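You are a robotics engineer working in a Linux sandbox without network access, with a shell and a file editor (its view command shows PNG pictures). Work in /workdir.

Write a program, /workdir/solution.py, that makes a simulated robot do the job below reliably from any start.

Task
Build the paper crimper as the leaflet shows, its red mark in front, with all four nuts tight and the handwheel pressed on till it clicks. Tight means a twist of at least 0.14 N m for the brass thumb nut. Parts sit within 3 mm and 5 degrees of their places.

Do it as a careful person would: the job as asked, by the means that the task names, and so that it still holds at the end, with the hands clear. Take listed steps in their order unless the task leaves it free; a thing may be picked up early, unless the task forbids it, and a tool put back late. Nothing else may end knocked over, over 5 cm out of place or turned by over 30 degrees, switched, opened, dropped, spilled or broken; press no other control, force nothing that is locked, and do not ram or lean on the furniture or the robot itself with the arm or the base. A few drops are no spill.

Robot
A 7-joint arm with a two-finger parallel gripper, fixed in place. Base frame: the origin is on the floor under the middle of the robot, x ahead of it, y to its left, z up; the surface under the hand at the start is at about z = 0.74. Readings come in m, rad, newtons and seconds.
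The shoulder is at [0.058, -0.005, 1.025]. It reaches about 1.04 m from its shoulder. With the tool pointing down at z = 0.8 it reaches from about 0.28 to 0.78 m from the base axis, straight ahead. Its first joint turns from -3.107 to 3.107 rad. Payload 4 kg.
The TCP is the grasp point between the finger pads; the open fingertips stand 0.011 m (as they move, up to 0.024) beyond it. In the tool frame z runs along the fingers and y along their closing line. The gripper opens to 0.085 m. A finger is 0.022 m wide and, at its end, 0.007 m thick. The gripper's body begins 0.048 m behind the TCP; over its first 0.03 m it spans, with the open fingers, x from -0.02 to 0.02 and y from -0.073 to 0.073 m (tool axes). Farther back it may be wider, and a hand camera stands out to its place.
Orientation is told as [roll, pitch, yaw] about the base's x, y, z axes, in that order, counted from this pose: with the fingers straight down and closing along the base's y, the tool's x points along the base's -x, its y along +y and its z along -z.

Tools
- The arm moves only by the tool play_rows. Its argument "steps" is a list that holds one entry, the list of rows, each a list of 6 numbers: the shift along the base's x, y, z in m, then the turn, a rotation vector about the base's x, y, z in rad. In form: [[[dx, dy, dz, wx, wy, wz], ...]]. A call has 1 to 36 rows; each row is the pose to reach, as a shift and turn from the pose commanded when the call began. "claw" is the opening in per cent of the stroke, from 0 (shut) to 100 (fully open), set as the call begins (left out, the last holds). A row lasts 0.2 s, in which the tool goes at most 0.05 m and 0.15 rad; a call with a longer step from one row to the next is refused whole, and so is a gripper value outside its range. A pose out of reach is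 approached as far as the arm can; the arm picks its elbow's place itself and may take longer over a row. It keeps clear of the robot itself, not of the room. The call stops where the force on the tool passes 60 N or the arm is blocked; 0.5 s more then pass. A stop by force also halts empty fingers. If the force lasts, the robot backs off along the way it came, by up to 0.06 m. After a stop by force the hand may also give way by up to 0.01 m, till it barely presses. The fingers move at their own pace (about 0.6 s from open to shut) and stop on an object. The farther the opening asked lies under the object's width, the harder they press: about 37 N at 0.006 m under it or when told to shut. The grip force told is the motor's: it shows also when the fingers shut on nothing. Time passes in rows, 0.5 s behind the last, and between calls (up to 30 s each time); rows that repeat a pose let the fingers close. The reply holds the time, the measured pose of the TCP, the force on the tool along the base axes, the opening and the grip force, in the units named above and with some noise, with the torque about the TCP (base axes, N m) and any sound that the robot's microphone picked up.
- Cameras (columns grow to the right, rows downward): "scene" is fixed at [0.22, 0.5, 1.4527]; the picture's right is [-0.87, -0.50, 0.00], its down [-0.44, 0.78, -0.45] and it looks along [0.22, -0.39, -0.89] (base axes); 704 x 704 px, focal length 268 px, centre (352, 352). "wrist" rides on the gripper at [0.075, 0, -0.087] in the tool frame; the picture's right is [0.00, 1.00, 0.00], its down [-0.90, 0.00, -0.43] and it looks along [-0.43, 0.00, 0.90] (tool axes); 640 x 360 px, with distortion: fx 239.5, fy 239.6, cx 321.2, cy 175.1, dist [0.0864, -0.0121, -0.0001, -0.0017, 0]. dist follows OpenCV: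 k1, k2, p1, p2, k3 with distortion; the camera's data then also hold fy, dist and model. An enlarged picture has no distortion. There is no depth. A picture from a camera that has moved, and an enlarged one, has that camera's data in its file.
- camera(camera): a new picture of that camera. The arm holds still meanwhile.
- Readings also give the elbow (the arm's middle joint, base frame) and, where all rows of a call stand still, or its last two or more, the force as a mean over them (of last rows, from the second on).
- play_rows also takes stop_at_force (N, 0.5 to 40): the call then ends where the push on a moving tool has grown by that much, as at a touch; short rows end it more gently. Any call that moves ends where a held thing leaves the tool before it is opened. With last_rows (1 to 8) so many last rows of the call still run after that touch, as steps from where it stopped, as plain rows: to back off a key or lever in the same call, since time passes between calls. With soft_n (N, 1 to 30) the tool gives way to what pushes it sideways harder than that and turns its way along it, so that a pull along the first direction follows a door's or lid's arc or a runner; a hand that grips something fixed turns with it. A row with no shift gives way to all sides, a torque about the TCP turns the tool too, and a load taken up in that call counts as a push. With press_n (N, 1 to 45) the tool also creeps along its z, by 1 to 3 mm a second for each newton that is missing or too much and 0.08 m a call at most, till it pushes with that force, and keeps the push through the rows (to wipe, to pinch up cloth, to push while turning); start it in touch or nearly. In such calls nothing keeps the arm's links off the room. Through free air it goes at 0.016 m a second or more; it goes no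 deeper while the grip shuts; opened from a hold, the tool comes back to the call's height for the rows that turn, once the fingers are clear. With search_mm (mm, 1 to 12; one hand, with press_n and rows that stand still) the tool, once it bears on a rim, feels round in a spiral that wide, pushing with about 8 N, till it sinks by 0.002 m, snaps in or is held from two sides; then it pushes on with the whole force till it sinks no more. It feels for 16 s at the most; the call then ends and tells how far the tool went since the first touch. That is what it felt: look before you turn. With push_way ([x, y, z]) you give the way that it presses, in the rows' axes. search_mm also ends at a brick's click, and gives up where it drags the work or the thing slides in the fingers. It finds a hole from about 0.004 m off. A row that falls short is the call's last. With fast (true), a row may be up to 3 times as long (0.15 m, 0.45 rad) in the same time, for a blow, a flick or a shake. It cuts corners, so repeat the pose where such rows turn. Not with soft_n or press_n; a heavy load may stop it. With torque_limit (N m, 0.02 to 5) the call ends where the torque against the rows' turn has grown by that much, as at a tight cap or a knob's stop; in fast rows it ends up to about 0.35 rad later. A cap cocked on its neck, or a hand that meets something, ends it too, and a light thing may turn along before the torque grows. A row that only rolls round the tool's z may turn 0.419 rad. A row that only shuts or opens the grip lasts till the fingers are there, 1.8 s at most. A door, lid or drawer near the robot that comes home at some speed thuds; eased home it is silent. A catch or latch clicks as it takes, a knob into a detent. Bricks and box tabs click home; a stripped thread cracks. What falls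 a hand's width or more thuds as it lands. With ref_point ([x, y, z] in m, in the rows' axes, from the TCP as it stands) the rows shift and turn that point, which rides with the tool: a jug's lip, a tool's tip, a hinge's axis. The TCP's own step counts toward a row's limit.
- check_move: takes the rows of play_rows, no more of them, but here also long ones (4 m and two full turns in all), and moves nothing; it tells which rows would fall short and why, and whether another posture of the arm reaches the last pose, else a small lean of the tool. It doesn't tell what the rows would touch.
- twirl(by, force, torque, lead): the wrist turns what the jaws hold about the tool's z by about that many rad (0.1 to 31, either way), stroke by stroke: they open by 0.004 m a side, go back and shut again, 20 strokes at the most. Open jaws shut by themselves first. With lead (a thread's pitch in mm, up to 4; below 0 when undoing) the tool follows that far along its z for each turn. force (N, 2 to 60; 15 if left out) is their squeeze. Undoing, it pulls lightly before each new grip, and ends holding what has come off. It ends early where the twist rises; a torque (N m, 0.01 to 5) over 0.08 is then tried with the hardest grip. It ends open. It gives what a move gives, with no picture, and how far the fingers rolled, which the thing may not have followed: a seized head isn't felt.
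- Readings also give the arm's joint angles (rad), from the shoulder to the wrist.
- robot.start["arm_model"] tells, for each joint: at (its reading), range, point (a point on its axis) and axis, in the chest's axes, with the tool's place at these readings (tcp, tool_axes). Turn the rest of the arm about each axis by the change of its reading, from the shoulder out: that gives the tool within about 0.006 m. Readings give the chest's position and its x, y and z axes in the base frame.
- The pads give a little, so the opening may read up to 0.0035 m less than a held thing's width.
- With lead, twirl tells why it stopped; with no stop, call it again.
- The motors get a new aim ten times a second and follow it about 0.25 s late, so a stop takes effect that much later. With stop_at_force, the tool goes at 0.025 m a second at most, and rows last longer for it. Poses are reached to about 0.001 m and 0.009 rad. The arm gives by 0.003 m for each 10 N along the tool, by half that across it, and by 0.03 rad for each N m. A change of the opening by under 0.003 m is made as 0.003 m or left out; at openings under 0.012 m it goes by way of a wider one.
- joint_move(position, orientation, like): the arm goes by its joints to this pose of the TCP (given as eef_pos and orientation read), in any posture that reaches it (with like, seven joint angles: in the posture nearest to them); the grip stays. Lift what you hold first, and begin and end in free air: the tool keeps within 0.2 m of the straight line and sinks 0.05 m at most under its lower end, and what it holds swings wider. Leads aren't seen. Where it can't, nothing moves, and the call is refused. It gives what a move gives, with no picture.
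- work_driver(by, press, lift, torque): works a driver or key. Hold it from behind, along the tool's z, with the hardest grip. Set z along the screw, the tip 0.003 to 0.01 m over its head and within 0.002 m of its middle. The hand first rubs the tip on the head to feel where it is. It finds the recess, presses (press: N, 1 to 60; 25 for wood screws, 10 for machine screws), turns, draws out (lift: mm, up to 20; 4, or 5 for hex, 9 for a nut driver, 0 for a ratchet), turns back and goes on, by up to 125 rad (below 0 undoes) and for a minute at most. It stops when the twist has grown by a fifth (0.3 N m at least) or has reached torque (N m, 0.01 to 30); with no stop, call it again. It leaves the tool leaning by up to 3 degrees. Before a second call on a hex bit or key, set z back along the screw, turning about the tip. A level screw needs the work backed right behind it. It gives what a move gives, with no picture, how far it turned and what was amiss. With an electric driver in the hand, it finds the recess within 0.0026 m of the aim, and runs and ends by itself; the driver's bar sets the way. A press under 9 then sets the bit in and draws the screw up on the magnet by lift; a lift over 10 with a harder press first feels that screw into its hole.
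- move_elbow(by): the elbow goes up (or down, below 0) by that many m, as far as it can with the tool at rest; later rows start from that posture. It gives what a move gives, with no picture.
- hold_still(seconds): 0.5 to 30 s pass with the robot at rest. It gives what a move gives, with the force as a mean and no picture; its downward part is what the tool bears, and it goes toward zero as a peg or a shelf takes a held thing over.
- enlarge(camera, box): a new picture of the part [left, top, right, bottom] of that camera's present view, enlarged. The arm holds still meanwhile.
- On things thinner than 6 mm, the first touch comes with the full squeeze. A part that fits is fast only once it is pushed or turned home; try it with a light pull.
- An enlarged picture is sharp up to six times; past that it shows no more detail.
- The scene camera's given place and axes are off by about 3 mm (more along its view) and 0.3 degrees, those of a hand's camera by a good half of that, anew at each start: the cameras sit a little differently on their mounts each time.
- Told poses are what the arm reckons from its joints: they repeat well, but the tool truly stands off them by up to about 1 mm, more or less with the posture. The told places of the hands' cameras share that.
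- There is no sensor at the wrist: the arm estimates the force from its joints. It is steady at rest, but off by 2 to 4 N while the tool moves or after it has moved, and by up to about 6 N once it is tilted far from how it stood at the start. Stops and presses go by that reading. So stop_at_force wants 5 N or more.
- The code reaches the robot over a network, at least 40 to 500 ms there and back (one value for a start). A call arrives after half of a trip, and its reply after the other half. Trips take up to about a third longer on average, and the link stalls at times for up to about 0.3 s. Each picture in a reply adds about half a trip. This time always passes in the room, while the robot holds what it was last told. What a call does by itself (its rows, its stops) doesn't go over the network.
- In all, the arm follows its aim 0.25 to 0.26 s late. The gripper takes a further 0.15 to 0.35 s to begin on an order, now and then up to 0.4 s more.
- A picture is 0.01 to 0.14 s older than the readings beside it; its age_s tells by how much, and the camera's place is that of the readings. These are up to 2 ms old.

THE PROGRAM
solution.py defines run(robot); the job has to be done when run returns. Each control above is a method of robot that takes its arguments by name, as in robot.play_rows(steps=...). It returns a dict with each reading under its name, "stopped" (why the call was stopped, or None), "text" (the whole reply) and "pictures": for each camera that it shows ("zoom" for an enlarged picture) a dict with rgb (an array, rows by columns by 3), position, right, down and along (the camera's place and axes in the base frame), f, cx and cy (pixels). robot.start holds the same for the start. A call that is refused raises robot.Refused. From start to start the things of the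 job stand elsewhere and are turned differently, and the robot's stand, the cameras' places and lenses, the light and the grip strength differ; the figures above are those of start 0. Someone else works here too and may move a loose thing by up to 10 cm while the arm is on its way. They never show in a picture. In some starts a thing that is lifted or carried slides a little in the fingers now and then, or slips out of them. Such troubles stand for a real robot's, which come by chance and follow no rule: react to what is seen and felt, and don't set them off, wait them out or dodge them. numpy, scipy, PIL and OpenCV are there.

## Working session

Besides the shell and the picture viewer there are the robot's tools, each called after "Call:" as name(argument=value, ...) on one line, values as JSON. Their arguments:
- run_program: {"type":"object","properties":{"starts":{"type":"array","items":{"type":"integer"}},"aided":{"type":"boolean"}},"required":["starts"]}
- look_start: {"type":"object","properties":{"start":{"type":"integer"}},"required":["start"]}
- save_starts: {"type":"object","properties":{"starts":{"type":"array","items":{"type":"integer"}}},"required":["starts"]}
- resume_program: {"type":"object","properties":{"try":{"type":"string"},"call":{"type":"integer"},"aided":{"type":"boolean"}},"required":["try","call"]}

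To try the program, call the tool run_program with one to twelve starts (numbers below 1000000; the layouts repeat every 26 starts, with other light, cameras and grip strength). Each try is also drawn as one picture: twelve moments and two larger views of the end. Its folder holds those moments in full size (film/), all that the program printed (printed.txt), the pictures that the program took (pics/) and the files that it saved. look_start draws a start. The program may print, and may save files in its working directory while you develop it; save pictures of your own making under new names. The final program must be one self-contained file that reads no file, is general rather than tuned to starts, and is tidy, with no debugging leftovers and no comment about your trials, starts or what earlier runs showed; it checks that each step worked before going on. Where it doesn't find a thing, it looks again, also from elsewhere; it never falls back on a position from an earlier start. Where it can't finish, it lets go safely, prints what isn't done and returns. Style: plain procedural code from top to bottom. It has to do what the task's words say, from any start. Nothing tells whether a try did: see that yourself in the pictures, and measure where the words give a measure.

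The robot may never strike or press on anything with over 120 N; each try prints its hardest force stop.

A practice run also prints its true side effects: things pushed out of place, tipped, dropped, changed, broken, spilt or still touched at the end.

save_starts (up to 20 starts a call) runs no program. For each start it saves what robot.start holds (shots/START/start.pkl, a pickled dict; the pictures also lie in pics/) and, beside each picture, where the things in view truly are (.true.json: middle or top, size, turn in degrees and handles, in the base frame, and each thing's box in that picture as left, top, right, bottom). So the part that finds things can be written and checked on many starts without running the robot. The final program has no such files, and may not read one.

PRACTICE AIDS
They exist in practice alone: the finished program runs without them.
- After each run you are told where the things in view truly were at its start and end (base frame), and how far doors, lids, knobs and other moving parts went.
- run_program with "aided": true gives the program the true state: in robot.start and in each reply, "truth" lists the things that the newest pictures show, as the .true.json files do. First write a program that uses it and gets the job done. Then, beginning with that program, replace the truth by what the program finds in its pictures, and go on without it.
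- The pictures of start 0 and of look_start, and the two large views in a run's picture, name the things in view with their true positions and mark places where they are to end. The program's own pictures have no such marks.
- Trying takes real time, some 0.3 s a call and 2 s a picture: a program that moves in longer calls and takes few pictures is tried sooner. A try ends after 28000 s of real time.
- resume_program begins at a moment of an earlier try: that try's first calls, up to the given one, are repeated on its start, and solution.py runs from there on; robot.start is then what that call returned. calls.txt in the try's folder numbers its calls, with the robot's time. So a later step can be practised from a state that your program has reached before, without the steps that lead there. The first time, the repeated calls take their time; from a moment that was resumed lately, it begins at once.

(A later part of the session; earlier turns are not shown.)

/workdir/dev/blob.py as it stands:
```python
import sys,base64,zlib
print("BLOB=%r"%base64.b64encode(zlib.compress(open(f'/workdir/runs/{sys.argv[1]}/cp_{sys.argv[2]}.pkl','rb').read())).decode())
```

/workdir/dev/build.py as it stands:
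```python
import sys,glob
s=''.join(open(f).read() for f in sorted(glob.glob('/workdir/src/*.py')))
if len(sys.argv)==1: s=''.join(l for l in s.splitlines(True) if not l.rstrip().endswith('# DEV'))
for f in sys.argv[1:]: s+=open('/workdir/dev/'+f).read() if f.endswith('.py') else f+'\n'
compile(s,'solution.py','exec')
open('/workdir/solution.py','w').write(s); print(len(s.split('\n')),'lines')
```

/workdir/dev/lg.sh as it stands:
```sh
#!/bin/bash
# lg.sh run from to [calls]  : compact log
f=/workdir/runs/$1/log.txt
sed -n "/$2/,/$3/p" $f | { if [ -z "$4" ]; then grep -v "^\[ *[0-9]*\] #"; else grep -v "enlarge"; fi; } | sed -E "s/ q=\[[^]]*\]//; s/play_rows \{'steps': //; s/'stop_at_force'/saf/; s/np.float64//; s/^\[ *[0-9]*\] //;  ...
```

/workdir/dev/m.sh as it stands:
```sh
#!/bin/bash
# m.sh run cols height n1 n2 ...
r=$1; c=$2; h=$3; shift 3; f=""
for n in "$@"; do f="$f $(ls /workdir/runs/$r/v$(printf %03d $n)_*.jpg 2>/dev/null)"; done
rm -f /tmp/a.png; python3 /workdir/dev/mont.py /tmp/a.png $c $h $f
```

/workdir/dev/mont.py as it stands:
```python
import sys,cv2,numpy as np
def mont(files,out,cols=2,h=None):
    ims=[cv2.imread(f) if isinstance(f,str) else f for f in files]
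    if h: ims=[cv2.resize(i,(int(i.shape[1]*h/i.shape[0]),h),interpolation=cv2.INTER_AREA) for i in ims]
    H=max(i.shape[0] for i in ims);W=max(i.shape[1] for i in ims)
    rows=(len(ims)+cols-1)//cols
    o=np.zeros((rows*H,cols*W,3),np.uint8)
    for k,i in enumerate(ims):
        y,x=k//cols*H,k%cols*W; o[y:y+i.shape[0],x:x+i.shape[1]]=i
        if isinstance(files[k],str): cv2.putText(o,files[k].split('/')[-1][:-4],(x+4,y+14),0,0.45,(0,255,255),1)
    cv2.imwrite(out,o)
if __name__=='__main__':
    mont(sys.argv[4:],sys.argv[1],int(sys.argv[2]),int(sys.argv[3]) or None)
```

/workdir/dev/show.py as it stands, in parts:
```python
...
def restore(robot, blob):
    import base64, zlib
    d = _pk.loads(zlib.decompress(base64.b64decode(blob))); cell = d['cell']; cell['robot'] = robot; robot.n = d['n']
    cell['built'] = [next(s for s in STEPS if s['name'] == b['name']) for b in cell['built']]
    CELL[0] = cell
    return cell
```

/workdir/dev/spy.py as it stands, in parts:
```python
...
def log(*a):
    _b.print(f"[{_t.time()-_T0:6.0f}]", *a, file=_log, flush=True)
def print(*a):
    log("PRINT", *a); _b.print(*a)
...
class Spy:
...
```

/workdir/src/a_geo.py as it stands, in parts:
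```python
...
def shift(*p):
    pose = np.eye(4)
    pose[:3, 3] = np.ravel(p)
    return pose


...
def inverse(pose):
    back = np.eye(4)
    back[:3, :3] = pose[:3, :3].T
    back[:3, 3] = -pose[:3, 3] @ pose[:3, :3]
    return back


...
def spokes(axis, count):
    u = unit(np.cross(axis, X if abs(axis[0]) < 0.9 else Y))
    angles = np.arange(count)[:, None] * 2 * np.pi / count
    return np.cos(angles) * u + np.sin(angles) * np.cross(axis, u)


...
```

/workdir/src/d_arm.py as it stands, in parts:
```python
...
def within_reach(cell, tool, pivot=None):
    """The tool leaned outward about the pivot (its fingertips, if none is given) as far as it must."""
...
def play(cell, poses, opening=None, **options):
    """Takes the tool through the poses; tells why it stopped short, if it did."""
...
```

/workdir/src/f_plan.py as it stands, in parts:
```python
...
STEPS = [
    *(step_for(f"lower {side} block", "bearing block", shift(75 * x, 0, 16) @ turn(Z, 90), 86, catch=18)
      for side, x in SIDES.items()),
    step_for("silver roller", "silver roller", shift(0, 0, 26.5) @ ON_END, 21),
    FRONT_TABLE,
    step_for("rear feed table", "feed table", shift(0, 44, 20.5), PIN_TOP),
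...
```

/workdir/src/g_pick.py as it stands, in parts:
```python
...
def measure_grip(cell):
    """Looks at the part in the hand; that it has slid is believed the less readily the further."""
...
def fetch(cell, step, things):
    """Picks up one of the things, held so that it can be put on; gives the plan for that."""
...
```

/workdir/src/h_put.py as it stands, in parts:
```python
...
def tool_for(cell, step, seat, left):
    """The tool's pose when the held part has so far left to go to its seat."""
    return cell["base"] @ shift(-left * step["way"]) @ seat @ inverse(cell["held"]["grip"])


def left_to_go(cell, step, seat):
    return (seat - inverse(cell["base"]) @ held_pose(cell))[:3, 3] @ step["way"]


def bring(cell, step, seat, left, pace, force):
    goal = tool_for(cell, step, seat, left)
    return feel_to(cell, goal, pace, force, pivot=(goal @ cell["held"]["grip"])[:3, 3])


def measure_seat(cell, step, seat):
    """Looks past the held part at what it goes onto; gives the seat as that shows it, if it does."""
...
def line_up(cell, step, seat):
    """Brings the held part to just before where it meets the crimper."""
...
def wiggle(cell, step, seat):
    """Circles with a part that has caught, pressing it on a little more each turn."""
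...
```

View /tmp/a.png

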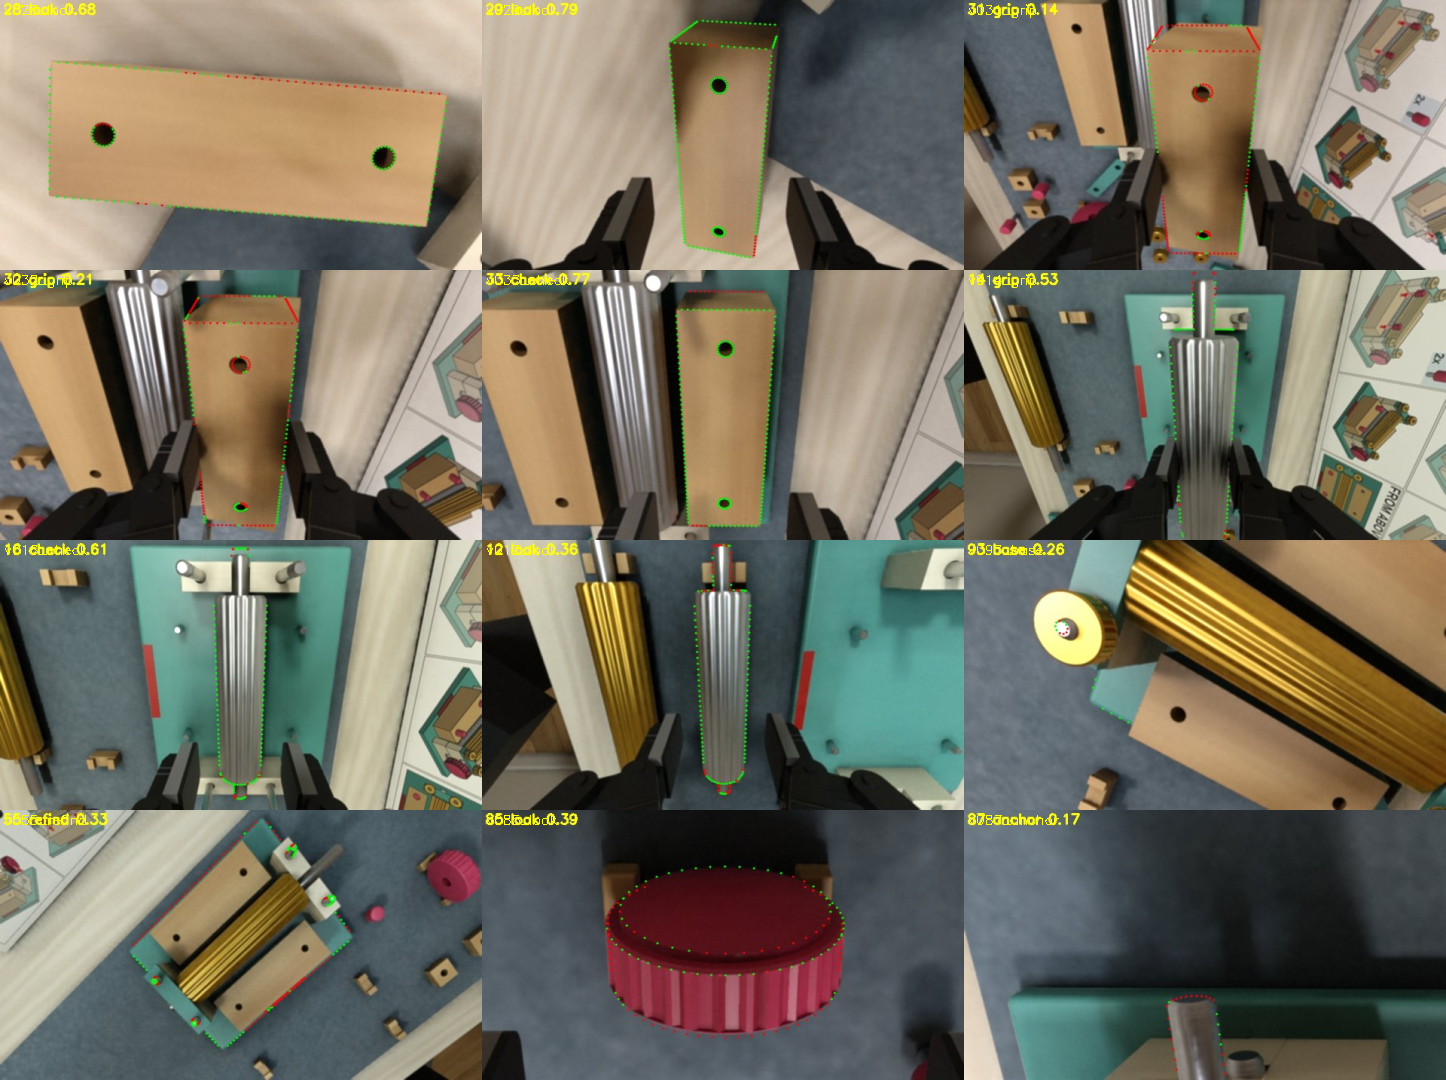

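```bash
cd /workdir && W=170 dev/lg.sh 014_start4 "===== lower left" "===== silver" 1 | sed -E "s/M=[^]]*\]//; s/\['(mean force|stops).*//; s/ w=.*g=[0-9.]*//; s/stopped in row ([0-9]*).*/STOP\1/; s/-> t=[0-9.]* //" | sed -n '/base \[/,/check/p' | head -80
```

```text
v003 base [452.14 431.21 760.55] rpy [-0. -0. -45.2] 0.75 change [-0.3 0.03 0.35 -0. -0. -0.09]
#34 '5 rows to [-11.3 73.8 0.6 -0.2 0.4 -0.3]'} p=[398.7 484. 900.8] o=[0. -0.3 -135. ] F=[0.5, -1.4, -0.5]  
v004 grip [398.65 484.24 876.78] rpy [-0.1 0.3 45. ] 0.63 #1 change [-0.74 0.03 -0.67 -0.1 -0.3 -0.04]
#36 '5 rows to [0.6 0.1 -9.2 0.2 -0.1 -0.2]', saf: 8} p=[399.4 484.3 892. ] o=[0. -0.3 -135.5] F=[-1.7, -1.6, -0.4]  
#37 '3 rows to [0.3 0.5 -4.1 0.4 -0.3 0.2]', saf: 8} p=[399.4 484.3 888.5] o=[-0.4 0.3 -135.5] F=[-1.7, -1.5, -0.1]  
lined up [0.02 -0.55 88.12]
#38 '11 rows to [0.3 0.5 -13.1 -0.3 -0.1 0.2]', saf: 8} p=[399.6 484.3 874.9] o=[0.3 0.1 -135. ] F=[-2.8, -4.4, 1.8]  
#39 '7 rows to [0.1 0.5 -6.5 0.3 0.2 -0.3]', saf: 8} p=[399.6 484.5 872.4] o=[-0.1 -0.1 -135.5] F=[-2.9, -1.4, 1.4]  stopped 
left 72.02 [0.14 -0.44 72.03] [-2.9 -1.4 1.4]
#40 '19 rows to [0.1 0.3 -2. 0.2 -0.2 0.2]', saf: 12} p=[399.3 484.8 872.4] o=[-0.2 0.1 -135. ] F=[-3.6, -2.8, 5.0]  
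#41 '5 rows to [0.4 0. -4. -0. -0.1 -0.3]', saf: 8} p=[399.4 484.9 872.4] o=[-0.2 0. -135.4] F=[-5.6, -4.8, 10.8]  
#42 '18 rows to [0.3 -0.1 -68. 0. -0.2 0.1]', saf: 12} p=[399.5 484.6 872.3] o=[-0.1 0.4 -135.4] F=[-3.9, -3.2, 0.4]  stoppe
left 71.92 [0. -0.23 71.92] [-3.9 -3.2 0.4]
#43 '19 rows to [0.2 0.2 -2. -0.2 0.1 0.1]', saf: 12} p=[399.5 484.8 872.3] o=[-0.1 0.3 -135.4] F=[-6.1, -4.6, 4.1]  
#44 '4 rows to [0.2 0. -3.9 -0.1 0.1 0.1]', saf: 8} p=[399.6 484.8 872.3] o=[-0.2 0.4 -135.4] F=[-7.2, -6.4, 9.8]  
#45 '17 rows to [0.1 0. -67.9 -0.2 0.1 0.1]', saf: 12} p=[399.7 484.8 872.4] o=[-0.2 0.3 -135.4] F=[-3.9, -2.7, 1.5]  stoppe
left 72.02 [-0.05 0.01 72.02] [-3.9 -2.7 1.5]
#46 '19 rows to [0. 0. -2. -0.2 -0. 0.1]', saf: 12} p=[399.9 485. 872.4] o=[0.2 0. -134.9] F=[-5.4, -5.4, 6.5]  
#47 '5 rows to [-0.2 -0.2 -4. 0.4 0.1 -0.4]', saf: 8} p=[399.9 484.8 872.3] o=[-0.3 0.3 -135.3] F=[-6.0, -7.2, 10.2]  
#48 '17 rows to [-0.2 0. -67.9 -0.2 -0. -0. ]', saf: 12} p=[400.1 484.7 872.4] o=[-0.3 0.3 -135.3] F=[-3.9, -3.5, 1.0]  stop
left 72.02 [0.28 0.25 72.02] [-3.9 -3.5 1. ]
#49 '19 rows to [-0.4 0.1 -2. -0.2 -0. -0. ]', saf: 12} p=[399.9 485.1 872.4] o=[0.1 0.2 -135.3] F=[-4.4, -5.1, 5.9]  
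#50 '6 rows to [-0.2 -0.3 24. 0.2 0.1 -0. ]', saf: 20} p=[400.6 486. 893.8] o=[-0.2 0.5 -135.3] F=[0.6, -2.2, -0.4]  
#51 '5 rows to [9.4 -75.5 6.6 -0.3 0.1 0. ]'} p=[409.8 410.3 900.3] o=[-0.1 0.1 -135.3] F=[-1.4, -0.9, 0.2]  
v005 base [452.42 431.52 760.65] rpy [-0. -0. -45.3] 0.78 change [0.27 0.32 0.1 -0. -0. -0.05]
#53 '5 rows to [-10.2 74.1 0.4 -0.1 0. 0. ]'} p=[399. 484.4 901. ] o=[0. 0. -135.3] F=[-0.8, -0.2, 0.9]  
v006 grip [399.21 484.35 876.88] rpy [-0.2 0.5 44.6] 0.63 #0 change [-0.05 0.03 -0.09 -0.05 -0.58 0.1 ]
#55 '5 rows to [0.3 0.3 -9.2 0.5 -0.3 0.1]', saf: 8} p=[399.4 484.3 892.2] o=[-0.3 0.6 -135.4] F=[-1.1, -1.9, 0.2]  
#56 '3 rows to [0.5 0.8 -4.3 0. -0.2 0.2]', saf: 8} p=[400.4 485.3 886.8] o=[-0.3 0.6 -135.4] F=[-2.9, 0.9, 0.5]  
lined up [0.13 0.44 86.41]
#57 '10 rows to [-0.5 -0.2 -11.4 0. -0.2 0.2]', saf: 8} p=[399.4 484.9 875.7] o=[0.2 0.7 -135. ] F=[-2.6, -1.9, 0.4]  
#58 '8 rows to [0.5 0.2 -7.3 0.3 0.2 -0.2]', saf: 8} p=[399.9 484.9 872.5] o=[-0.3 0.7 -135. ] F=[-1.3, -1.9, 1.0]  stopped 
left 72.11 [0.06 -0.15 72.11] [-1.3 -1.9 1. ]
#59 '19 rows to [0. 0.2 -2. -0. -0.2 -0.2]', saf: 12} p=[399.5 485.2 872.5] o=[0. 0.7 -135.4] F=[-2.8, -3.8, 3.8]  
#60 '5 rows to [0.4 -0.1 -4.1 0.2 0. 0.2]', saf: 8} p=[399.4 485.2 872.6] o=[0. 0.9 -135.5] F=[-1.2, -3.1, 0.2]  stopped in 
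left 72.21 [-0.39 -0.2 72.21] [-1.2 -3.1 0.2]
#61 '19 rows to [0.5 -0.1 -2. -0. 0.2 0.3]', saf: 12} p=[400. 484.4 869.1] o=[-0.4 0.6 -134.9] F=[-2.1, -1.7, -0.4]  
#62 '17 rows to [-0.1 0.7 -64.7 -0.1 -0.3 -0.3]', saf: 12} p=[399.1 485. 805.3] o=[-0.1 0.8 -135.4] F=[-3.5, -4.7, 2.2]  
#63 '13 rows to [0.8 0.1 -9.9 -0. 0.1 0.2]', saf: 6} p=[399.5 485. 800.6] o=[-0.1 0.8 -135.4] F=[-1.1, -2.6, -0.2]  stopped 
left 0.21 [-0.22 -0.32 0.21] [-1.1 -2.6 -0.2]
#64 '1 rows to [0. 0. 0. 0. 0. 0.]', 'claw': 28.23} p=[400.4 485.6 800.3] o=[-0.1 0.8 -135.4] F=[-1.3, -0.2, -0.5]  ['mean fo
#65 '6 rows to [-0.2 -0.3 28. -0. -0. -0. ]', saf: 15} p=[400.1 485.6 828.5] o=[-0.1 0.8 -135.4] F=[-1.3, -1.3, -0.6]  
#66 '3 rows to [0. 0. 56.6 -0. -0. 0. ]'} p=[399.8 485.6 885.3] o=[-0.1 0.8 -135.4] F=[-0.8, -0.9, -0.6]  
v007 check [399.91 485.12 776.26] rpy [-0.3 -0. 44.5] 0.81 left -0.4 off [0.25 0.29 -0.39 -0.18 -0.21 -0.2 ] [0.81 0.43 0.09 -0.02 0.04 0.05 -0.03 0.01 0.12 0.1 -0.02 -0.
v010 base [452.42 431.59 760.83] rpy [-0. -0. -45.3] 0.78 change [0. 0.07 0.18 -0. -0. -0.02]
#80 '5 rows to [73.6 -11.7 0.9 -0.4 0. 0.2]'} p=[505.6 378.5 902.4] o=[0.2 -0.3 -134.9] F=[-1.1, -0.9, 0.2]  
v011 grip [505.13 378.05 877.85] rpy [-0.2 0. 44.8] 0.68 #4 change [-0.58 0.05 -0.45 0.01 -0.15 0.23]
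#82 '6 rows to [0.1 0.2 -10. 0.1 0.1 -0.1]', saf: 8} p=[505.6 378.9 891.8] o=[0.2 -0.3 -135. ] F=[-0.1, -1.8, 0.8]  
#83 '2 rows to [0.4 0.3 -3.2 0.3 -0. -0.1]', saf: 8} p=[505.6 378.9 889.4] o=[-0.3 -0.2 -135.5] F=[-0.8, -1.3, -0.8]  
lined up [-0.21 -0.63 88.34]
#84 '12 rows to [0.4 0.3 -13.3 -0.1 -0.3 0.4]', saf: 8} p=[506.1 379. 876.2] o=[0.3 0.1 -135. ] F=[-2.4, -1.9, -0.3]  
#85 '8 rows to [-0.1 0.2 -7.1 0.1 0.3 -0.1]', saf: 8} p=[506.6 379.3 872.9] o=[-0.1 -0.2 -135. ] F=[-1.4, -2.8, 5.2]  
#86 '17 rows to [-0.6 -0.1 -67.8 0. -0.1 -0.1]', saf: 12} p=[506.5 379.2 872.2] o=[-0.2 0. -135. ] F=[-1.1, -2.5, 0.3]  stop
left 71.13 [0.27 0.32 71.13] [-1.1 -2.5 0.3]
#87 '19 rows to [-0.5 0. -2. -0.2 -0.1 -0. ]', saf: 12} p=[505.4 379.2 870.4] o=[0. 0. -135.1] F=[-1.8, -0.4, 0.4]  
#88 '17 rows to [0.6 0. -65.3 -0. 0. 0. ]', saf: 12} p=[505.9 379.3 804.6] o=[0. 0. -135.1] F=[-1.4, -3.0, 1.4]  
#89 '11 rows to [0.1 -0.1 -8.5 -0. 0. 0. ]', saf: 6} p=[505.9 379.4 800.9] o=[0. 0. -135.1] F=[-0.7, -2.1, 0.9]  stopped in r
left -0.16 [-0.23 0.04 -0.17] [-0.7 -2.1 0.9]
#90 '1 rows to [0. 0. 0. 0. 0. 0.]', 'claw': 28.23} p=[506. 379.4 800.9] o=[0. 0. -135.1] F=[-0.4, -1.8, 0.6]  
#91 '6 rows to [0. 0. 28. -0. 0. 0.]', saf: 15} p=[506.7 379.5 829.4] o=[0. 0.1 -135.1] F=[-0.4, 0.2, 0.4]  
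#92 '3 rows to [0. 0. 55.7 -0. 0. 0. ]'} p=[506.2 379.1 884.4] o=[0. 0.1 -135.1] F=[-2.0, -2.0, -0.9]  
v012 check [505.97 378.66 776.1 ] rpy [-0.2 0.1 44.7] 0.75 left -0.7 off [0.81 0.39 -0.73 -0.19 -0.06 0.02] [0.75 0.15 0.04 0.07 0.07 0.02 0.03 0.16 0.17 0.18 0.15 0.04 0
```

```bash
cd /workdir && grep -h "v00[3-9]_\|^" /dev/null; ls runs/014_start4/v00[3-7]_*.jpg; dev/m.sh 014_start4 2 400 3 4 5 6
```

```text
runs/014_start4/v003_base.jpg
runs/014_start4/v004_grip.jpg
runs/014_start4/v005_base.jpg
runs/014_start4/v006_grip.jpg
runs/014_start4/v007_check.jpg
```

View /tmp/a.png

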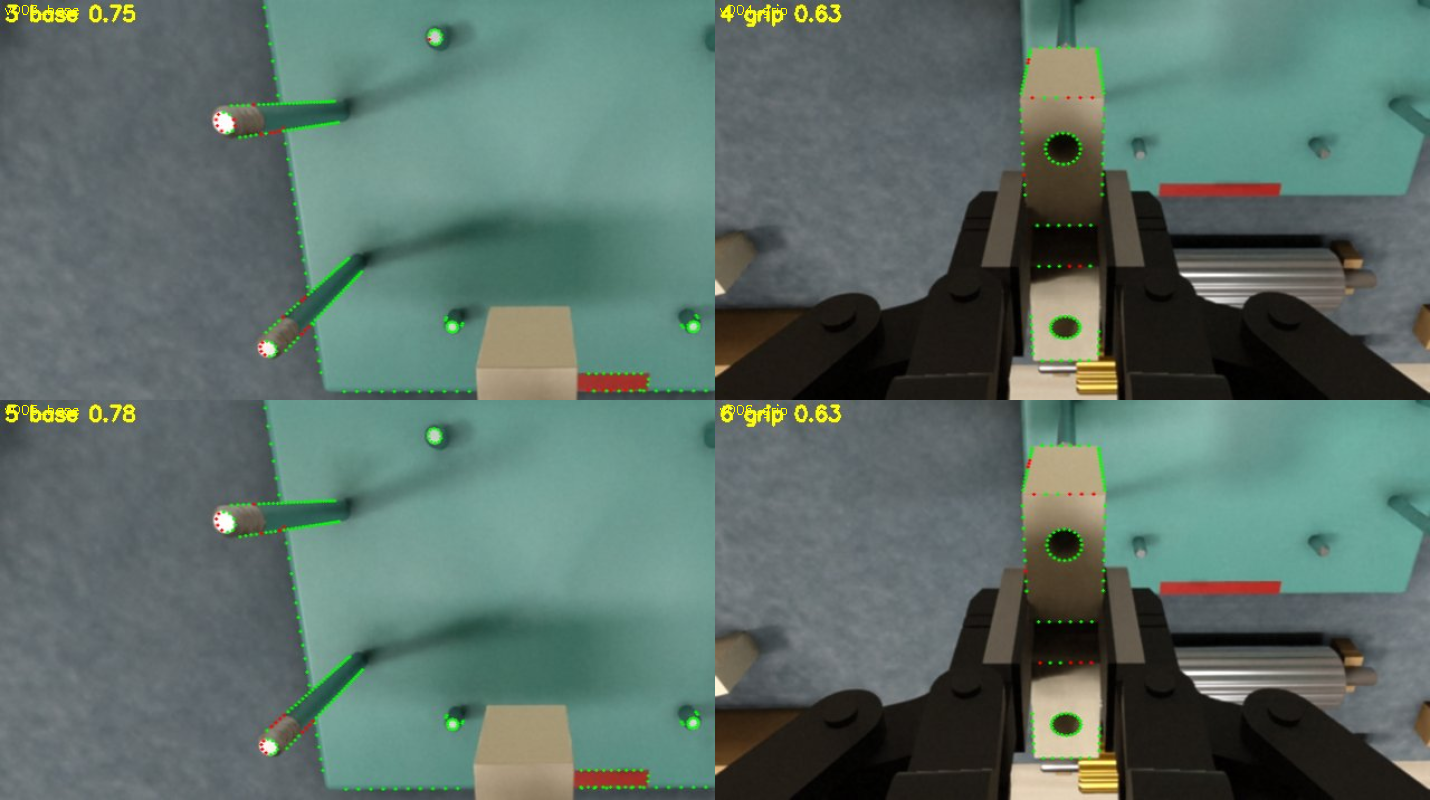

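```bash
cd /workdir && grep CHECKPOINT runs/014_start4/log.txt | head -3; cat > dev/e10.py <<'EOF'
def star(cell, step, seat, size=2.5, press=2.0):
    way = cell["base"][:3, :3] @ step["way"]
    start = shift(press * way) @ tool_for(cell, step, seat, left_to_go(cell, step, seat))
    sweep = (0.5, 1, 1, 0.33, -0.33, -1, -1, -0.5, 0)
    poses = [shift(size * part * spoke) @ start for spoke in spokes(way, 8)[[0, 2, 1, 3]] for part in sweep]
    play(cell, [within_reach(cell, pose) for pose in poses])
def run(robot):
    robot=Spy(robot)
    try:
        cell=restore(robot,BLOB)
        step=STEPS[1]
        plan=fetch(cell,step,[t for t in cell['loose'] if t['kind']==step['kind']])
        seat=measure_seat(cell,step,inverse(cell['base'])@plan['goal']); line_up(cell,step,seat)
        methods={'circle':lambda s:wiggle(cell,step,s),'star2.5':lambda s:star(cell,step,s),'star2/1.3':lambda s:star(cell,step,s,2.0,1.3),'star3.2':lambda s:star(cell,step,s,3.2,2.0)}
        for k in range(8):
            for name,m in methods.items():
                off=shift(0.9*spokes(Z,8)[k])@seat
                bring(cell,step,off,78,3,20)
                if bring(cell,step,off,67,1,8) and left_to_go(cell,step,seat)<69.5:
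                    log('RES',k,name,'free'); continue
                a=left_to_go(cell,step,seat); m(off); b=left_to_go(cell,step,seat)
                bring(cell,step,off,66,1,8)
                log('RES',k,name,round(a,1),round(b,1),round(left_to_go(cell,step,seat),1),'OK' if left_to_go(cell,step,seat)<69.5 else 'STUCK')
        measure_grip(cell)
    except Exception:
        log(_tb.format_exc()); print(_tb.format_exc()[-300:])
EOF
python3 dev/build.py spy.py show.py "$(python3 dev/blob.py 014_start4 1)" e10.py
```

```text
[    25] CHECKPOINT 0 call 9
[   350] CHECKPOINT 1 call 67
[   437] CHECKPOINT 2 call 93
1643 lines
```

Call:
resume_program(try="014_start4", call=67)

```text
start 4: the program ran to its end; ended at 534 s after 133 calls; force stops 0; side effects: crimper block1 is still touched; picture: runs/015_start4/film.png
truly, at the start (base frame, m): crimper base middle [0.452, 0.431, 0.798], turned -45.0 degrees; bearing block middle [0.261, 0.59, 0.764], turned -77.0 degrees; bearing block middle [0.194, 0.4, 0.764], turned 94.0 degrees; bearing block middle [0.206, 0.71, 0.748], turned 12.0 degrees; bearing block middle [0.165, 0.545, 0.764], turned 62.0 degrees; silver fluted roller middle [0.363, 0.342, 0.765], turned 45.0 degrees; gold fluted roller middle [0.323, 0.292, 0.765], turned 45.0 degrees; feed table middle [0.329, 0.661, 0.768], turned 112.0 degrees; paper guide peg middle [0.733, 0.369, 0.747], turned -41.0 degrees; bearing cap middle [0.526, 0.307, 0.752], turned 100.0 degrees; feed table middle [0.129, 0.497, 0.768], turned 136.0 degrees; paper guide peg middle [0.725, 0.262, 0.761], turned -137.0 degrees; bearing cap middle [0.479, 0.123, 0.752], turned -171.0 degrees; brass thumb nut middle [0.657, 0.282, 0.753],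 turned -45.0 degrees; brass thumb nut middle [0.692, 0.247, 0.753], turned -45.0 degrees; brass thumb nut middle [0.614, 0.24, 0.753], turned -45.0 degrees
truly, at the end (base frame, m): crimper base middle [0.453, 0.431, 0.798], turned -45.0 degrees; bearing block middle [0.4, 0.485, 0.778], turned -45.0 degrees; bearing block middle [0.506, 0.379, 0.844], turned 135.0 degrees; bearing block middle [0.206, 0.71, 0.748], turned -37.0 degrees; bearing block middle [0.166, 0.546, 0.764], turned 62.0 degrees; silver fluted roller middle [0.364, 0.343, 0.765], turned 45.0 degrees; gold fluted roller middle [0.324, 0.293, 0.765], turned 45.0 degrees; feed table middle [0.33, 0.662, 0.768], turned 112.0 degrees; bearing cap middle [0.527, 0.307, 0.752], turned 100.0 degrees; feed table middle [0.13, 0.498, 0.768], turned 136.0 degrees; paper guide peg middle [0.726, 0.262, 0.761], turned -137.0 degrees; bearing cap middle [0.48, 0.124, 0.752], turned -171.0 degrees; brass thumb nut middle [0.658, 0.283, 0.753], turned -45.0 degrees; brass thumb nut middle [0.693, 0.247, 0.753], turned -45.0 degrees; brass thumb nut middle [0.615, 0.24, 0.753], turned -45.0 degrees; brass thumb nut middle [0.668, 0.195, 0.753], turned -59.0 degrees
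```

```bash
cd /workdir && grep "RES\|grip" runs/015_start4/log.txt | cut -c1-200 | sort -k4,4 -s
```

```text
[   350] RES 0 circle 72.2 72.2 72.2 STUCK
[   399] RES 0 star2.5 72.2 72.1 72.1 STUCK
[   448] RES 0 star2/1.3 72.1 72.1 72.2 STUCK
[   493] RES 0 star3.2 72.0 71.9 71.5 STUCK
[   525] RES 1 circle 72.4 72.2 72.3 STUCK
[   568] RES 1 star2.5 71.9 69.8 66.0 OK
[   613] RES 1 star2/1.3 72.4 72.4 72.4 STUCK
[   619] RES 1 star3.2 free
[   653] RES 2 circle 72.0 71.7 59.6 OK
[   706] RES 2 star2.5 73.4 72.9 71.9 STUCK
[   739] RES 2 star2/1.3 71.8 67.5 65.6 OK
[   752] RES 2 star3.2 free
[   763] RES 3 circle free
[   812] RES 3 star2.5 71.6 69.8 66.7 OK
[   851] RES 3 star2/1.3 71.6 66.7 66.0 OK
[   864] RES 3 star3.2 free
[   894] RES 4 circle 71.5 65.8 65.9 OK
[   934] RES 4 star2.5 71.7 69.8 66.4 OK
[   973] RES 4 star2/1.3 71.8 70.0 66.4 OK
[   983] RES 4 star3.2 free
[  1005] RES 5 circle 71.7 69.1 66.7 OK
[  1036] RES 5 star2.5 71.6 71.4 71.1 STUCK
[  1042] RES 5 star2/1.3 free
[  1070] RES 5 star3.2 71.8 69.6 65.6 OK
[  1094] RES 6 circle 71.8 71.6 71.6 STUCK
[  1136] RES 6 star2.5 71.2 68.4 66.5 OK
[  1175] RES 6 star2/1.3 71.5 71.5 71.5 STUCK
[  1207] RES 6 star3.2 71.5 71.5 71.5 STUCK
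[  1241] RES 7 circle 71.8 71.5 71.4 STUCK
[  1274] RES 7 star2.5 71.4 71.4 71.4 STUCK
[  1313] RES 7 star2/1.3 71.6 71.6 71.5 STUCK
[  1344] RES 7 star3.2 71.5 66.0 65.9 OK
[   309] v004 grip [('bearing block', '[504.5  377.58 877.51] rpy [ 0.1  0.  44.8]')] 0.64 #3 change [-0.81  0.06 -0.71  0.08  0.03  0.12]
[  1345] v005 grip [('bearing block', '[506.48 379.38 842.85] rpy [ 0.1  0.3 44.6]')] 0.66 #1 change [-0.06 -0.   -0.71 -0.05 -0.57  0.04]
```

```bash
cd /workdir; wc -l src/*.py; cat src/a_geo.py src/b_kit.py
```

```text
  196 src/a_geo.py
  121 src/b_kit.py
  225 src/c_vision.py
  168 src/d_arm.py
  308 src/e_look.py
  176 src/f_plan.py
  123 src/g_pick.py
  161 src/h_put.py
   79 src/i_run.py
 1557 total
"""Builds the paper crimper in the order of its leaflet.

Things are found by fitting their edges to pictures. Each part is looked at from close by, picked
up, measured in the hand together with the base, put on, and checked in a further picture.
Lengths are in mm and angles in degrees unless said otherwise; poses are 4 x 4 matrices.
"""
import functools
import itertools

import cv2
import numpy as np
from scipy.ndimage import maximum_filter
from scipy.spatial import ConvexHull
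from scipy.spatial.transform import Rotation

X, Y, Z = np.eye(3)
SAME = np.eye(4)


# ---------------------------------------------------------------- poses

def unit(v):
    return v / np.maximum(np.linalg.norm(v, axis=-1, keepdims=True), 1e-12)


def shift(*p):
    pose = np.eye(4)
    pose[:3, 3] = np.ravel(p)
    return pose


def turn(axis, angle):
    pose = np.eye(4)
    pose[:3, :3] = Rotation.from_rotvec(np.asarray(axis, float) * angle, degrees=True).as_matrix()
    return pose


def apply(pose, points):
    return np.asarray(points, float) @ pose[:3, :3].T + pose[:3, 3]


def inverse(pose):
    back = np.eye(4)
    back[:3, :3] = pose[:3, :3].T
    back[:3, 3] = -pose[:3, 3] @ pose[:3, :3]
    return back


def nudged(pose, step):
    """The pose shifted by step[:3] and turned about its own origin by step[3:] (rad)."""
    new = pose.copy()
    new[:3, :3] = Rotation.from_rotvec(step[3:]).as_matrix() @ pose[:3, :3]
    new[:3, 3] += step[:3]
    return new


def step_between(start, end):
    spin = Rotation.from_matrix(end[:3, :3] @ start[:3, :3].T).as_rotvec()
    return np.r_[end[:3, 3] - start[:3, 3], spin]


def angle_between(a, b):
    return np.degrees(np.arccos(np.clip(unit(a) @ unit(b), -1, 1)))


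def heading(v):
    return np.degrees(np.arctan2(v[1], v[0]))


def wrap(angle, period=360):
    return (angle + period / 2) % period - period / 2


# ---------------------------------------------------------------- shapes
# An edge is a table of samples: point, tangent, the normals of the two faces, rounding radius.
# A solid is a convex body, given by its corners and by its planes (normal, offset).

def edge_rows(points, tangents, first, second, radius):
    columns = [np.broadcast_to(np.asarray(c, float), points.shape) for c in (points, tangents, first, second)]
    return np.c_[np.hstack(columns), np.full(len(points), radius)]


def line(a, b, first=(0, 0, 0), second=(0, 0, 0), radius=0.0, spacing=2.5):
    a, b = np.asarray(a, float), np.asarray(b, float)
    count = max(2, int(round(np.linalg.norm(b - a) / spacing)))
    along = (np.arange(count)[:, None] + 1) / (count + 1)
    return edge_rows(a + along * (b - a), unit(b - a), first, second, radius)


def spokes(axis, count):
    u = unit(np.cross(axis, X if abs(axis[0]) < 0.9 else Y))
    angles = np.arange(count)[:, None] * 2 * np.pi / count
    return np.cos(angles) * u + np.sin(angles) * np.cross(axis, u)


def ring(centre, normal, size, count=20, rim=False, radius=0.0):
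    """A circle on a face: the mouth of a hole or, as a rim, the end of a cylinder."""
    out = spokes(normal, count)
    return edge_rows(np.asarray(centre) + (size - radius) * out - radius * normal, np.cross(normal, out),
                     normal, out if rim else normal, radius)


def box_edges(low, high, radius=0.0, spacing=2.5):
    ends = {-1: np.asarray(low, float) + radius, 1: np.asarray(high, float) - radius}
    edges = []
    for i in range(3):
        j, k = (i + 1) % 3, (i + 2) % 3
        for s in (-1, 1):
            for t in (-1, 1):
                a, b = ends[-1].copy(), ends[1].copy()
                a[j] = b[j] = ends[s][j]
                a[k] = b[k] = ends[t][k]
                edges.append(line(a, b, s * np.eye(3)[j], t * np.eye(3)[k], radius, spacing))
    return np.vstack(edges)


def hull(corners):
    corners = np.asarray(corners, float)
    return corners, np.unique(ConvexHull(corners).equations.round(6), axis=0)


def box(low, high):
    return hull(list(itertools.product(*zip(low, high))))


def prism(half, profile):
    return hull([(x, y, z) for x in (-half, half) for y, z in profile])


def rod(radius, bottom, top, foot=(0, 0, 0)):
    return hull(np.vstack([foot + radius * spokes(Z, 16) + height * Z for height in (bottom, top)]))


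def placed(solids, pose):
    moved = []
    for corners, planes in solids:
        normals = planes[:, :3] @ pose[:3, :3].T
        moved.append((apply(pose, corners), np.c_[normals, planes[:, 3] - normals @ pose[:3, 3]]))
    return moved


def corners_of(solids):
    return np.vstack([corners for corners, _ in solids])


def skin(solid, spacing):
    """Points all over a solid's surface."""
    corners, points = solid[0], []
    for triangle in corners[ConvexHull(corners).simplices]:
        count = int(2 * np.ptp(triangle, axis=0).max() / spacing) + 1
        i, j = np.tril_indices(count + 1)
        points.append(np.c_[count - i, i - j, j] @ triangle / count)
    points = np.vstack(points)
    return np.vstack([corners, points[np.unique(np.round(points / spacing), axis=0, return_index=True)[1]]])


def distances(points, solids, limit=30.0):
    """How far each point is from the nearest solid, up to the limit; below 0 inside one."""
    nearest = np.full(len(points), limit)
    for corners, planes in solids:
        near = ((points > corners.min(axis=0) - limit) & (points < corners.max(axis=0) + limit)).all(axis=1)
        if near.any():
            nearest[near] = np.minimum(nearest[near], (points[near] @ planes[:, :3].T + planes[:, 3]).max(axis=1))
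    return nearest


def hidden(points, eye, solids, grow):
    """Which points the solids, grown by that much, hide from the eye."""
    blocked = np.zeros(len(points), bool)
    for _, planes in solids:
        outside = points @ planes[:, :3].T + planes[:, 3] - grow
        rate = (eye - points) @ planes[:, :3].T
        rate = np.where(np.abs(rate) < 1e-9, 1e-9, rate)
        cut = -outside / rate
        enter = np.where(rate < 0, cut, 0).max(axis=1)
        leave = np.where(rate > 0, cut, 1).min(axis=1)
        blocked |= np.maximum(enter, 0) < np.minimum(leave, 1)
    return blocked


def outline(shape, eye):
    """Points and tangents of the edges that an eye, given in the shape's frame, sees."""
    point, tangent, first, second, radius = np.hsplit(shape["edges"], [3, 6, 9, 12])
    sight = unit(eye - point)
    facing = np.maximum((first * sight).sum(1), (second * sight).sum(1)) > 0.08
    sharp = radius[:, 0] == 0
    points, tangents = [point[sharp & facing]], [tangent[sharp & facing]]
    for sign in (-1, 1):
        side = sign * unit(np.cross(tangent, sight))
        grazed = ~sharp & ((side * first).sum(1) >= 0) & ((side * second).sum(1) >= 0)
        points.append((point + radius * side)[grazed])
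        tangents.append(tangent[grazed])
    points, tangents = np.vstack(points), np.vstack(tangents)
    seen = ~hidden(points, eye, shape["solids"], -0.7)
    seen &= np.abs((unit(eye - points) * tangents).sum(1)) < 0.97
    return points[seen], tangents[seen]


# ---------------------------------------------------------------- the kit
# A part's frame lies in its middle, with z along its holes or its axis. The base's frame lies in
# the middle of the plate's top, with x to the right when the red mark is in front.

TABLE_HEIGHT = 740
MAT = np.array([700, 300, 8])
PLATE = np.array([190, 150, 14])
STUDS = [np.array([x, y, 0]) for x in (-75, 75) for y in (-24, 24)]
PINS = [np.array([x, y, 0]) for x in (-42, 42) for y in (-44, 44)]
STUD_TOP, PIN_TOP, SHAFT_END = 86, 11.5, 112

# Colours as log(red / green) and log(blue / green), each from its palest to its deepest.
TINTS = {"mat": ((-0.06, 0.01), (-0.16, 0.05)), "teal": ((-0.26, -0.04), (-0.65, -0.12)),
         "cream": ((0.03, -0.08), (0.09, -0.18)), "wood": ((0.14, -0.27), (0.27, -0.5)),
         "brass": ((0.05, -0.45), (0.35, -1.4)), "red": ((0.45, 0.12), (1.3, 0.33)),
         "steel": ((-0.02, 0.01), (0.03, -0.05))}


def bar_shape(half, holes=(), hole_size=0.0, spacing=2.5):
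    half = np.array(half, float)
    mouths = [ring((x, 0, side * half[2]), side * Z, hole_size) for x in holes for side in (-1, 1)]
    return dict(edges=np.vstack([box_edges(-half, half, spacing=spacing)] + mouths), solids=[box(-half, half)])


def block_shape():
    edges = bar_shape((35, 8, 16), (-24, 24), 3.5)["edges"]
    edges = [edges[(np.abs(edges[:, 0]) > 6.5) | (edges[:, 2] < 15)]]
    for s in (-1, 1):
        edges.append(line((5.5 * s, -8, 16), (5.5 * s, 8, 16), Z, -s * X))
        edges.append(line((-5.5, 8 * s, 5.5), (5.5, 8 * s, 5.5), Z, s * Y))
        edges += [line((5.5 * s, 8 * t, 16), (5.5 * s, 8 * t, 5.5), t * Y, -s * X) for t in (-1, 1)]
    solids = [box((-35, -8, -16), (35, 8, 5.5)), box((-35, -8, -16), (-5.5, 8, 16)), box((5.5, -8, -16), (35, 8, 16))]
    return dict(edges=np.vstack(edges), solids=solids)


def roller_shape(shaft_end):
    edges = [line(-62 * Z, 62 * Z, radius=16.2, spacing=4)]
    for s, end in ((-1, 88), (1, shaft_end)):
        edges += [ring(66 * s * Z, s * Z, 15.5, 48, rim=True, radius=1.5), ring(end * s * Z, s * Z, 5, 24, rim=True, radius=1),
                  line(67 * s * Z, (end - 1) * s * Z, radius=5)]
    return dict(edges=np.vstack(edges), solids=[rod(15.5, -66, 66), rod(5, -88, shaft_end)], core=15.5)


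def nut_shape():
    edges = [line(-4.5 * Z, 4.5 * Z, radius=11, spacing=1.5)]
    for s in (-1, 1):
        edges += [ring(5.5 * s * Z, s * Z, 11, 48, rim=True, radius=1), ring(5.5 * s * Z, s * Z, 3.2, 24)]
    return dict(edges=np.vstack(edges), solids=[rod(10.8, -5.3, 5.3)])


def wheel_shape():
    edges = [ring(-7 * Z, -Z, 24.3, 60, rim=True), ring(-7 * Z, -Z, 5.25, 30), ring(7 * Z, Z, 24.9, 60, rim=True),
             line(-7 * Z, 7 * Z, radius=24.9, spacing=1.5), ring(10 * Z, Z, 22, 40, rim=True)]
    return dict(edges=np.vstack(edges), solids=[rod(25, -7, 7), rod(22, 7, 10)])


def peg_shape():
    edges = [ring(7 * s * Z, s * Z, 7, 40, rim=True, radius=1.2) for s in (-1, 1)]
    edges += [line(-6 * Z, 6 * Z, radius=7, spacing=1.5), line(-18 * Z, -8 * Z, radius=3)]
    return dict(edges=np.vstack(edges), solids=[rod(6.9, -6.8, 6.8), rod(3, -19, -6.8)])


def base_shape():
    low, high = -PLATE * (0.5, 0.5, 1), PLATE * (0.5, 0.5, 0)
    mark = box_edges((-30, -73.5, -1), (30, -66.5, 0), spacing=3)
    edges = [box_edges(low, high, 3.3, 5), mark[mark[:, 2] == 0]]
    solids = [box(low + (1, 1, 0), high - (1, 1, 0.6))]
    for feet, top in ((STUDS, STUD_TOP - 0.3), (PINS, PIN_TOP)):
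        for foot in feet:
            edges += [line(foot + 2 * Z, foot + (top - 2) * Z, radius=3, spacing=3), ring(foot + top * Z, Z, 1.85, 10)]
            solids.append(rod(3, 0, top - 0.5, foot))
    return dict(edges=np.vstack(edges), solids=solids)


def leaflet_shape():
    """The board that leans back behind the mat; its frame lies in the middle of its foot."""
    foot, top = np.array([0, 0, 3.0]), np.array([0, 150, 263.0])
    face = unit(np.cross(X, top - foot))
    edges = [line(end - 210 * X, end + 210 * X, face, face, spacing=8) for end in (foot, top)]
    edges += [line(foot + x * X, top + x * X, face, face, spacing=8) for x in (-210, 210)]
    corners = [end + x * X for end in (foot, top, 150 * Y) for x in (-210, 210)]
    return dict(edges=np.vstack(edges), solids=[hull(corners)])


ON_SIDE, ON_END, OVERTURNED = turn(X, 90), turn(Y, 90), turn(X, 180)

# rests: the ways in which a thing can lie, each with the turn after which it then looks the same.
# pitch: the step in which pictures are searched for it. perch: how high a holder may keep it.
SHAPES = {
    "mat": dict(bar_shape(MAT / 2, spacing=12), tint="mat"),
    "base": dict(base_shape(), tint="teal"),
    "leaflet": leaflet_shape(),
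    "gold roller": dict(roller_shape(SHAFT_END), tint="brass", round=True, pitch=3, perch=1.2, rests=[(ON_END, 360)]),
    "silver roller": dict(roller_shape(88), tint="steel", round=True, pitch=3, perch=1.2, rests=[(ON_END, 180)]),
    "feed table": dict(bar_shape((58, 20, 20.5), (-42, 42), 3.35), tint="wood", pitch=2.5,
                       rests=[(SAME, 180), (ON_SIDE, 180)]),
    "handwheel": dict(wheel_shape(), tint="red", round=True, pitch=2,
                      rests=[(ON_END, 360), (SAME, 1), (OVERTURNED, 1)]),
    "bearing block": dict(block_shape(), tint="cream", pitch=1.6,
                          rests=[(SAME, 180), (ON_SIDE, 360), (OVERTURNED, 180)]),
    "bearing cap": dict(bar_shape((35, 8, 4), (-24, 24), 3.5), tint="teal", pitch=1.6,
                        rests=[(SAME, 180), (ON_SIDE, 180)]),
    "thumb nut": dict(nut_shape(), tint="brass", round=True, pitch=1, rests=[(SAME, 1), (ON_END, 180)]),
    "guide peg": dict(peg_shape(), tint="red", round=True, pitch=1.2, rests=[(SAME, 1), (ON_END, 360)]),
    "peg stand": dict(bar_shape((10, 10, 8), (0,), 3.4), tint="wood", pitch=1.2, rests=[(SAME, 90)]),
}
for lopsided in ("gold roller", "handwheel", "guide peg"):
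    SHAPES[lopsided]["ends differ"] = True
KIT = {"gold roller": 1, "silver roller": 1, "feed table": 2, "handwheel": 1, "bearing block": 4, "bearing cap": 2,
       "thumb nut": 4, "guide peg": 2, "peg stand": 2}


def solids_of(kind, pose):
    return placed(SHAPES[kind]["solids"], pose)


def resting(kind, pose, height):
    """The pose raised or lowered till the thing's lowest point is at that height."""
    return shift((height - corners_of(solids_of(kind, pose))[:, 2].min()) * Z) @ pose
```

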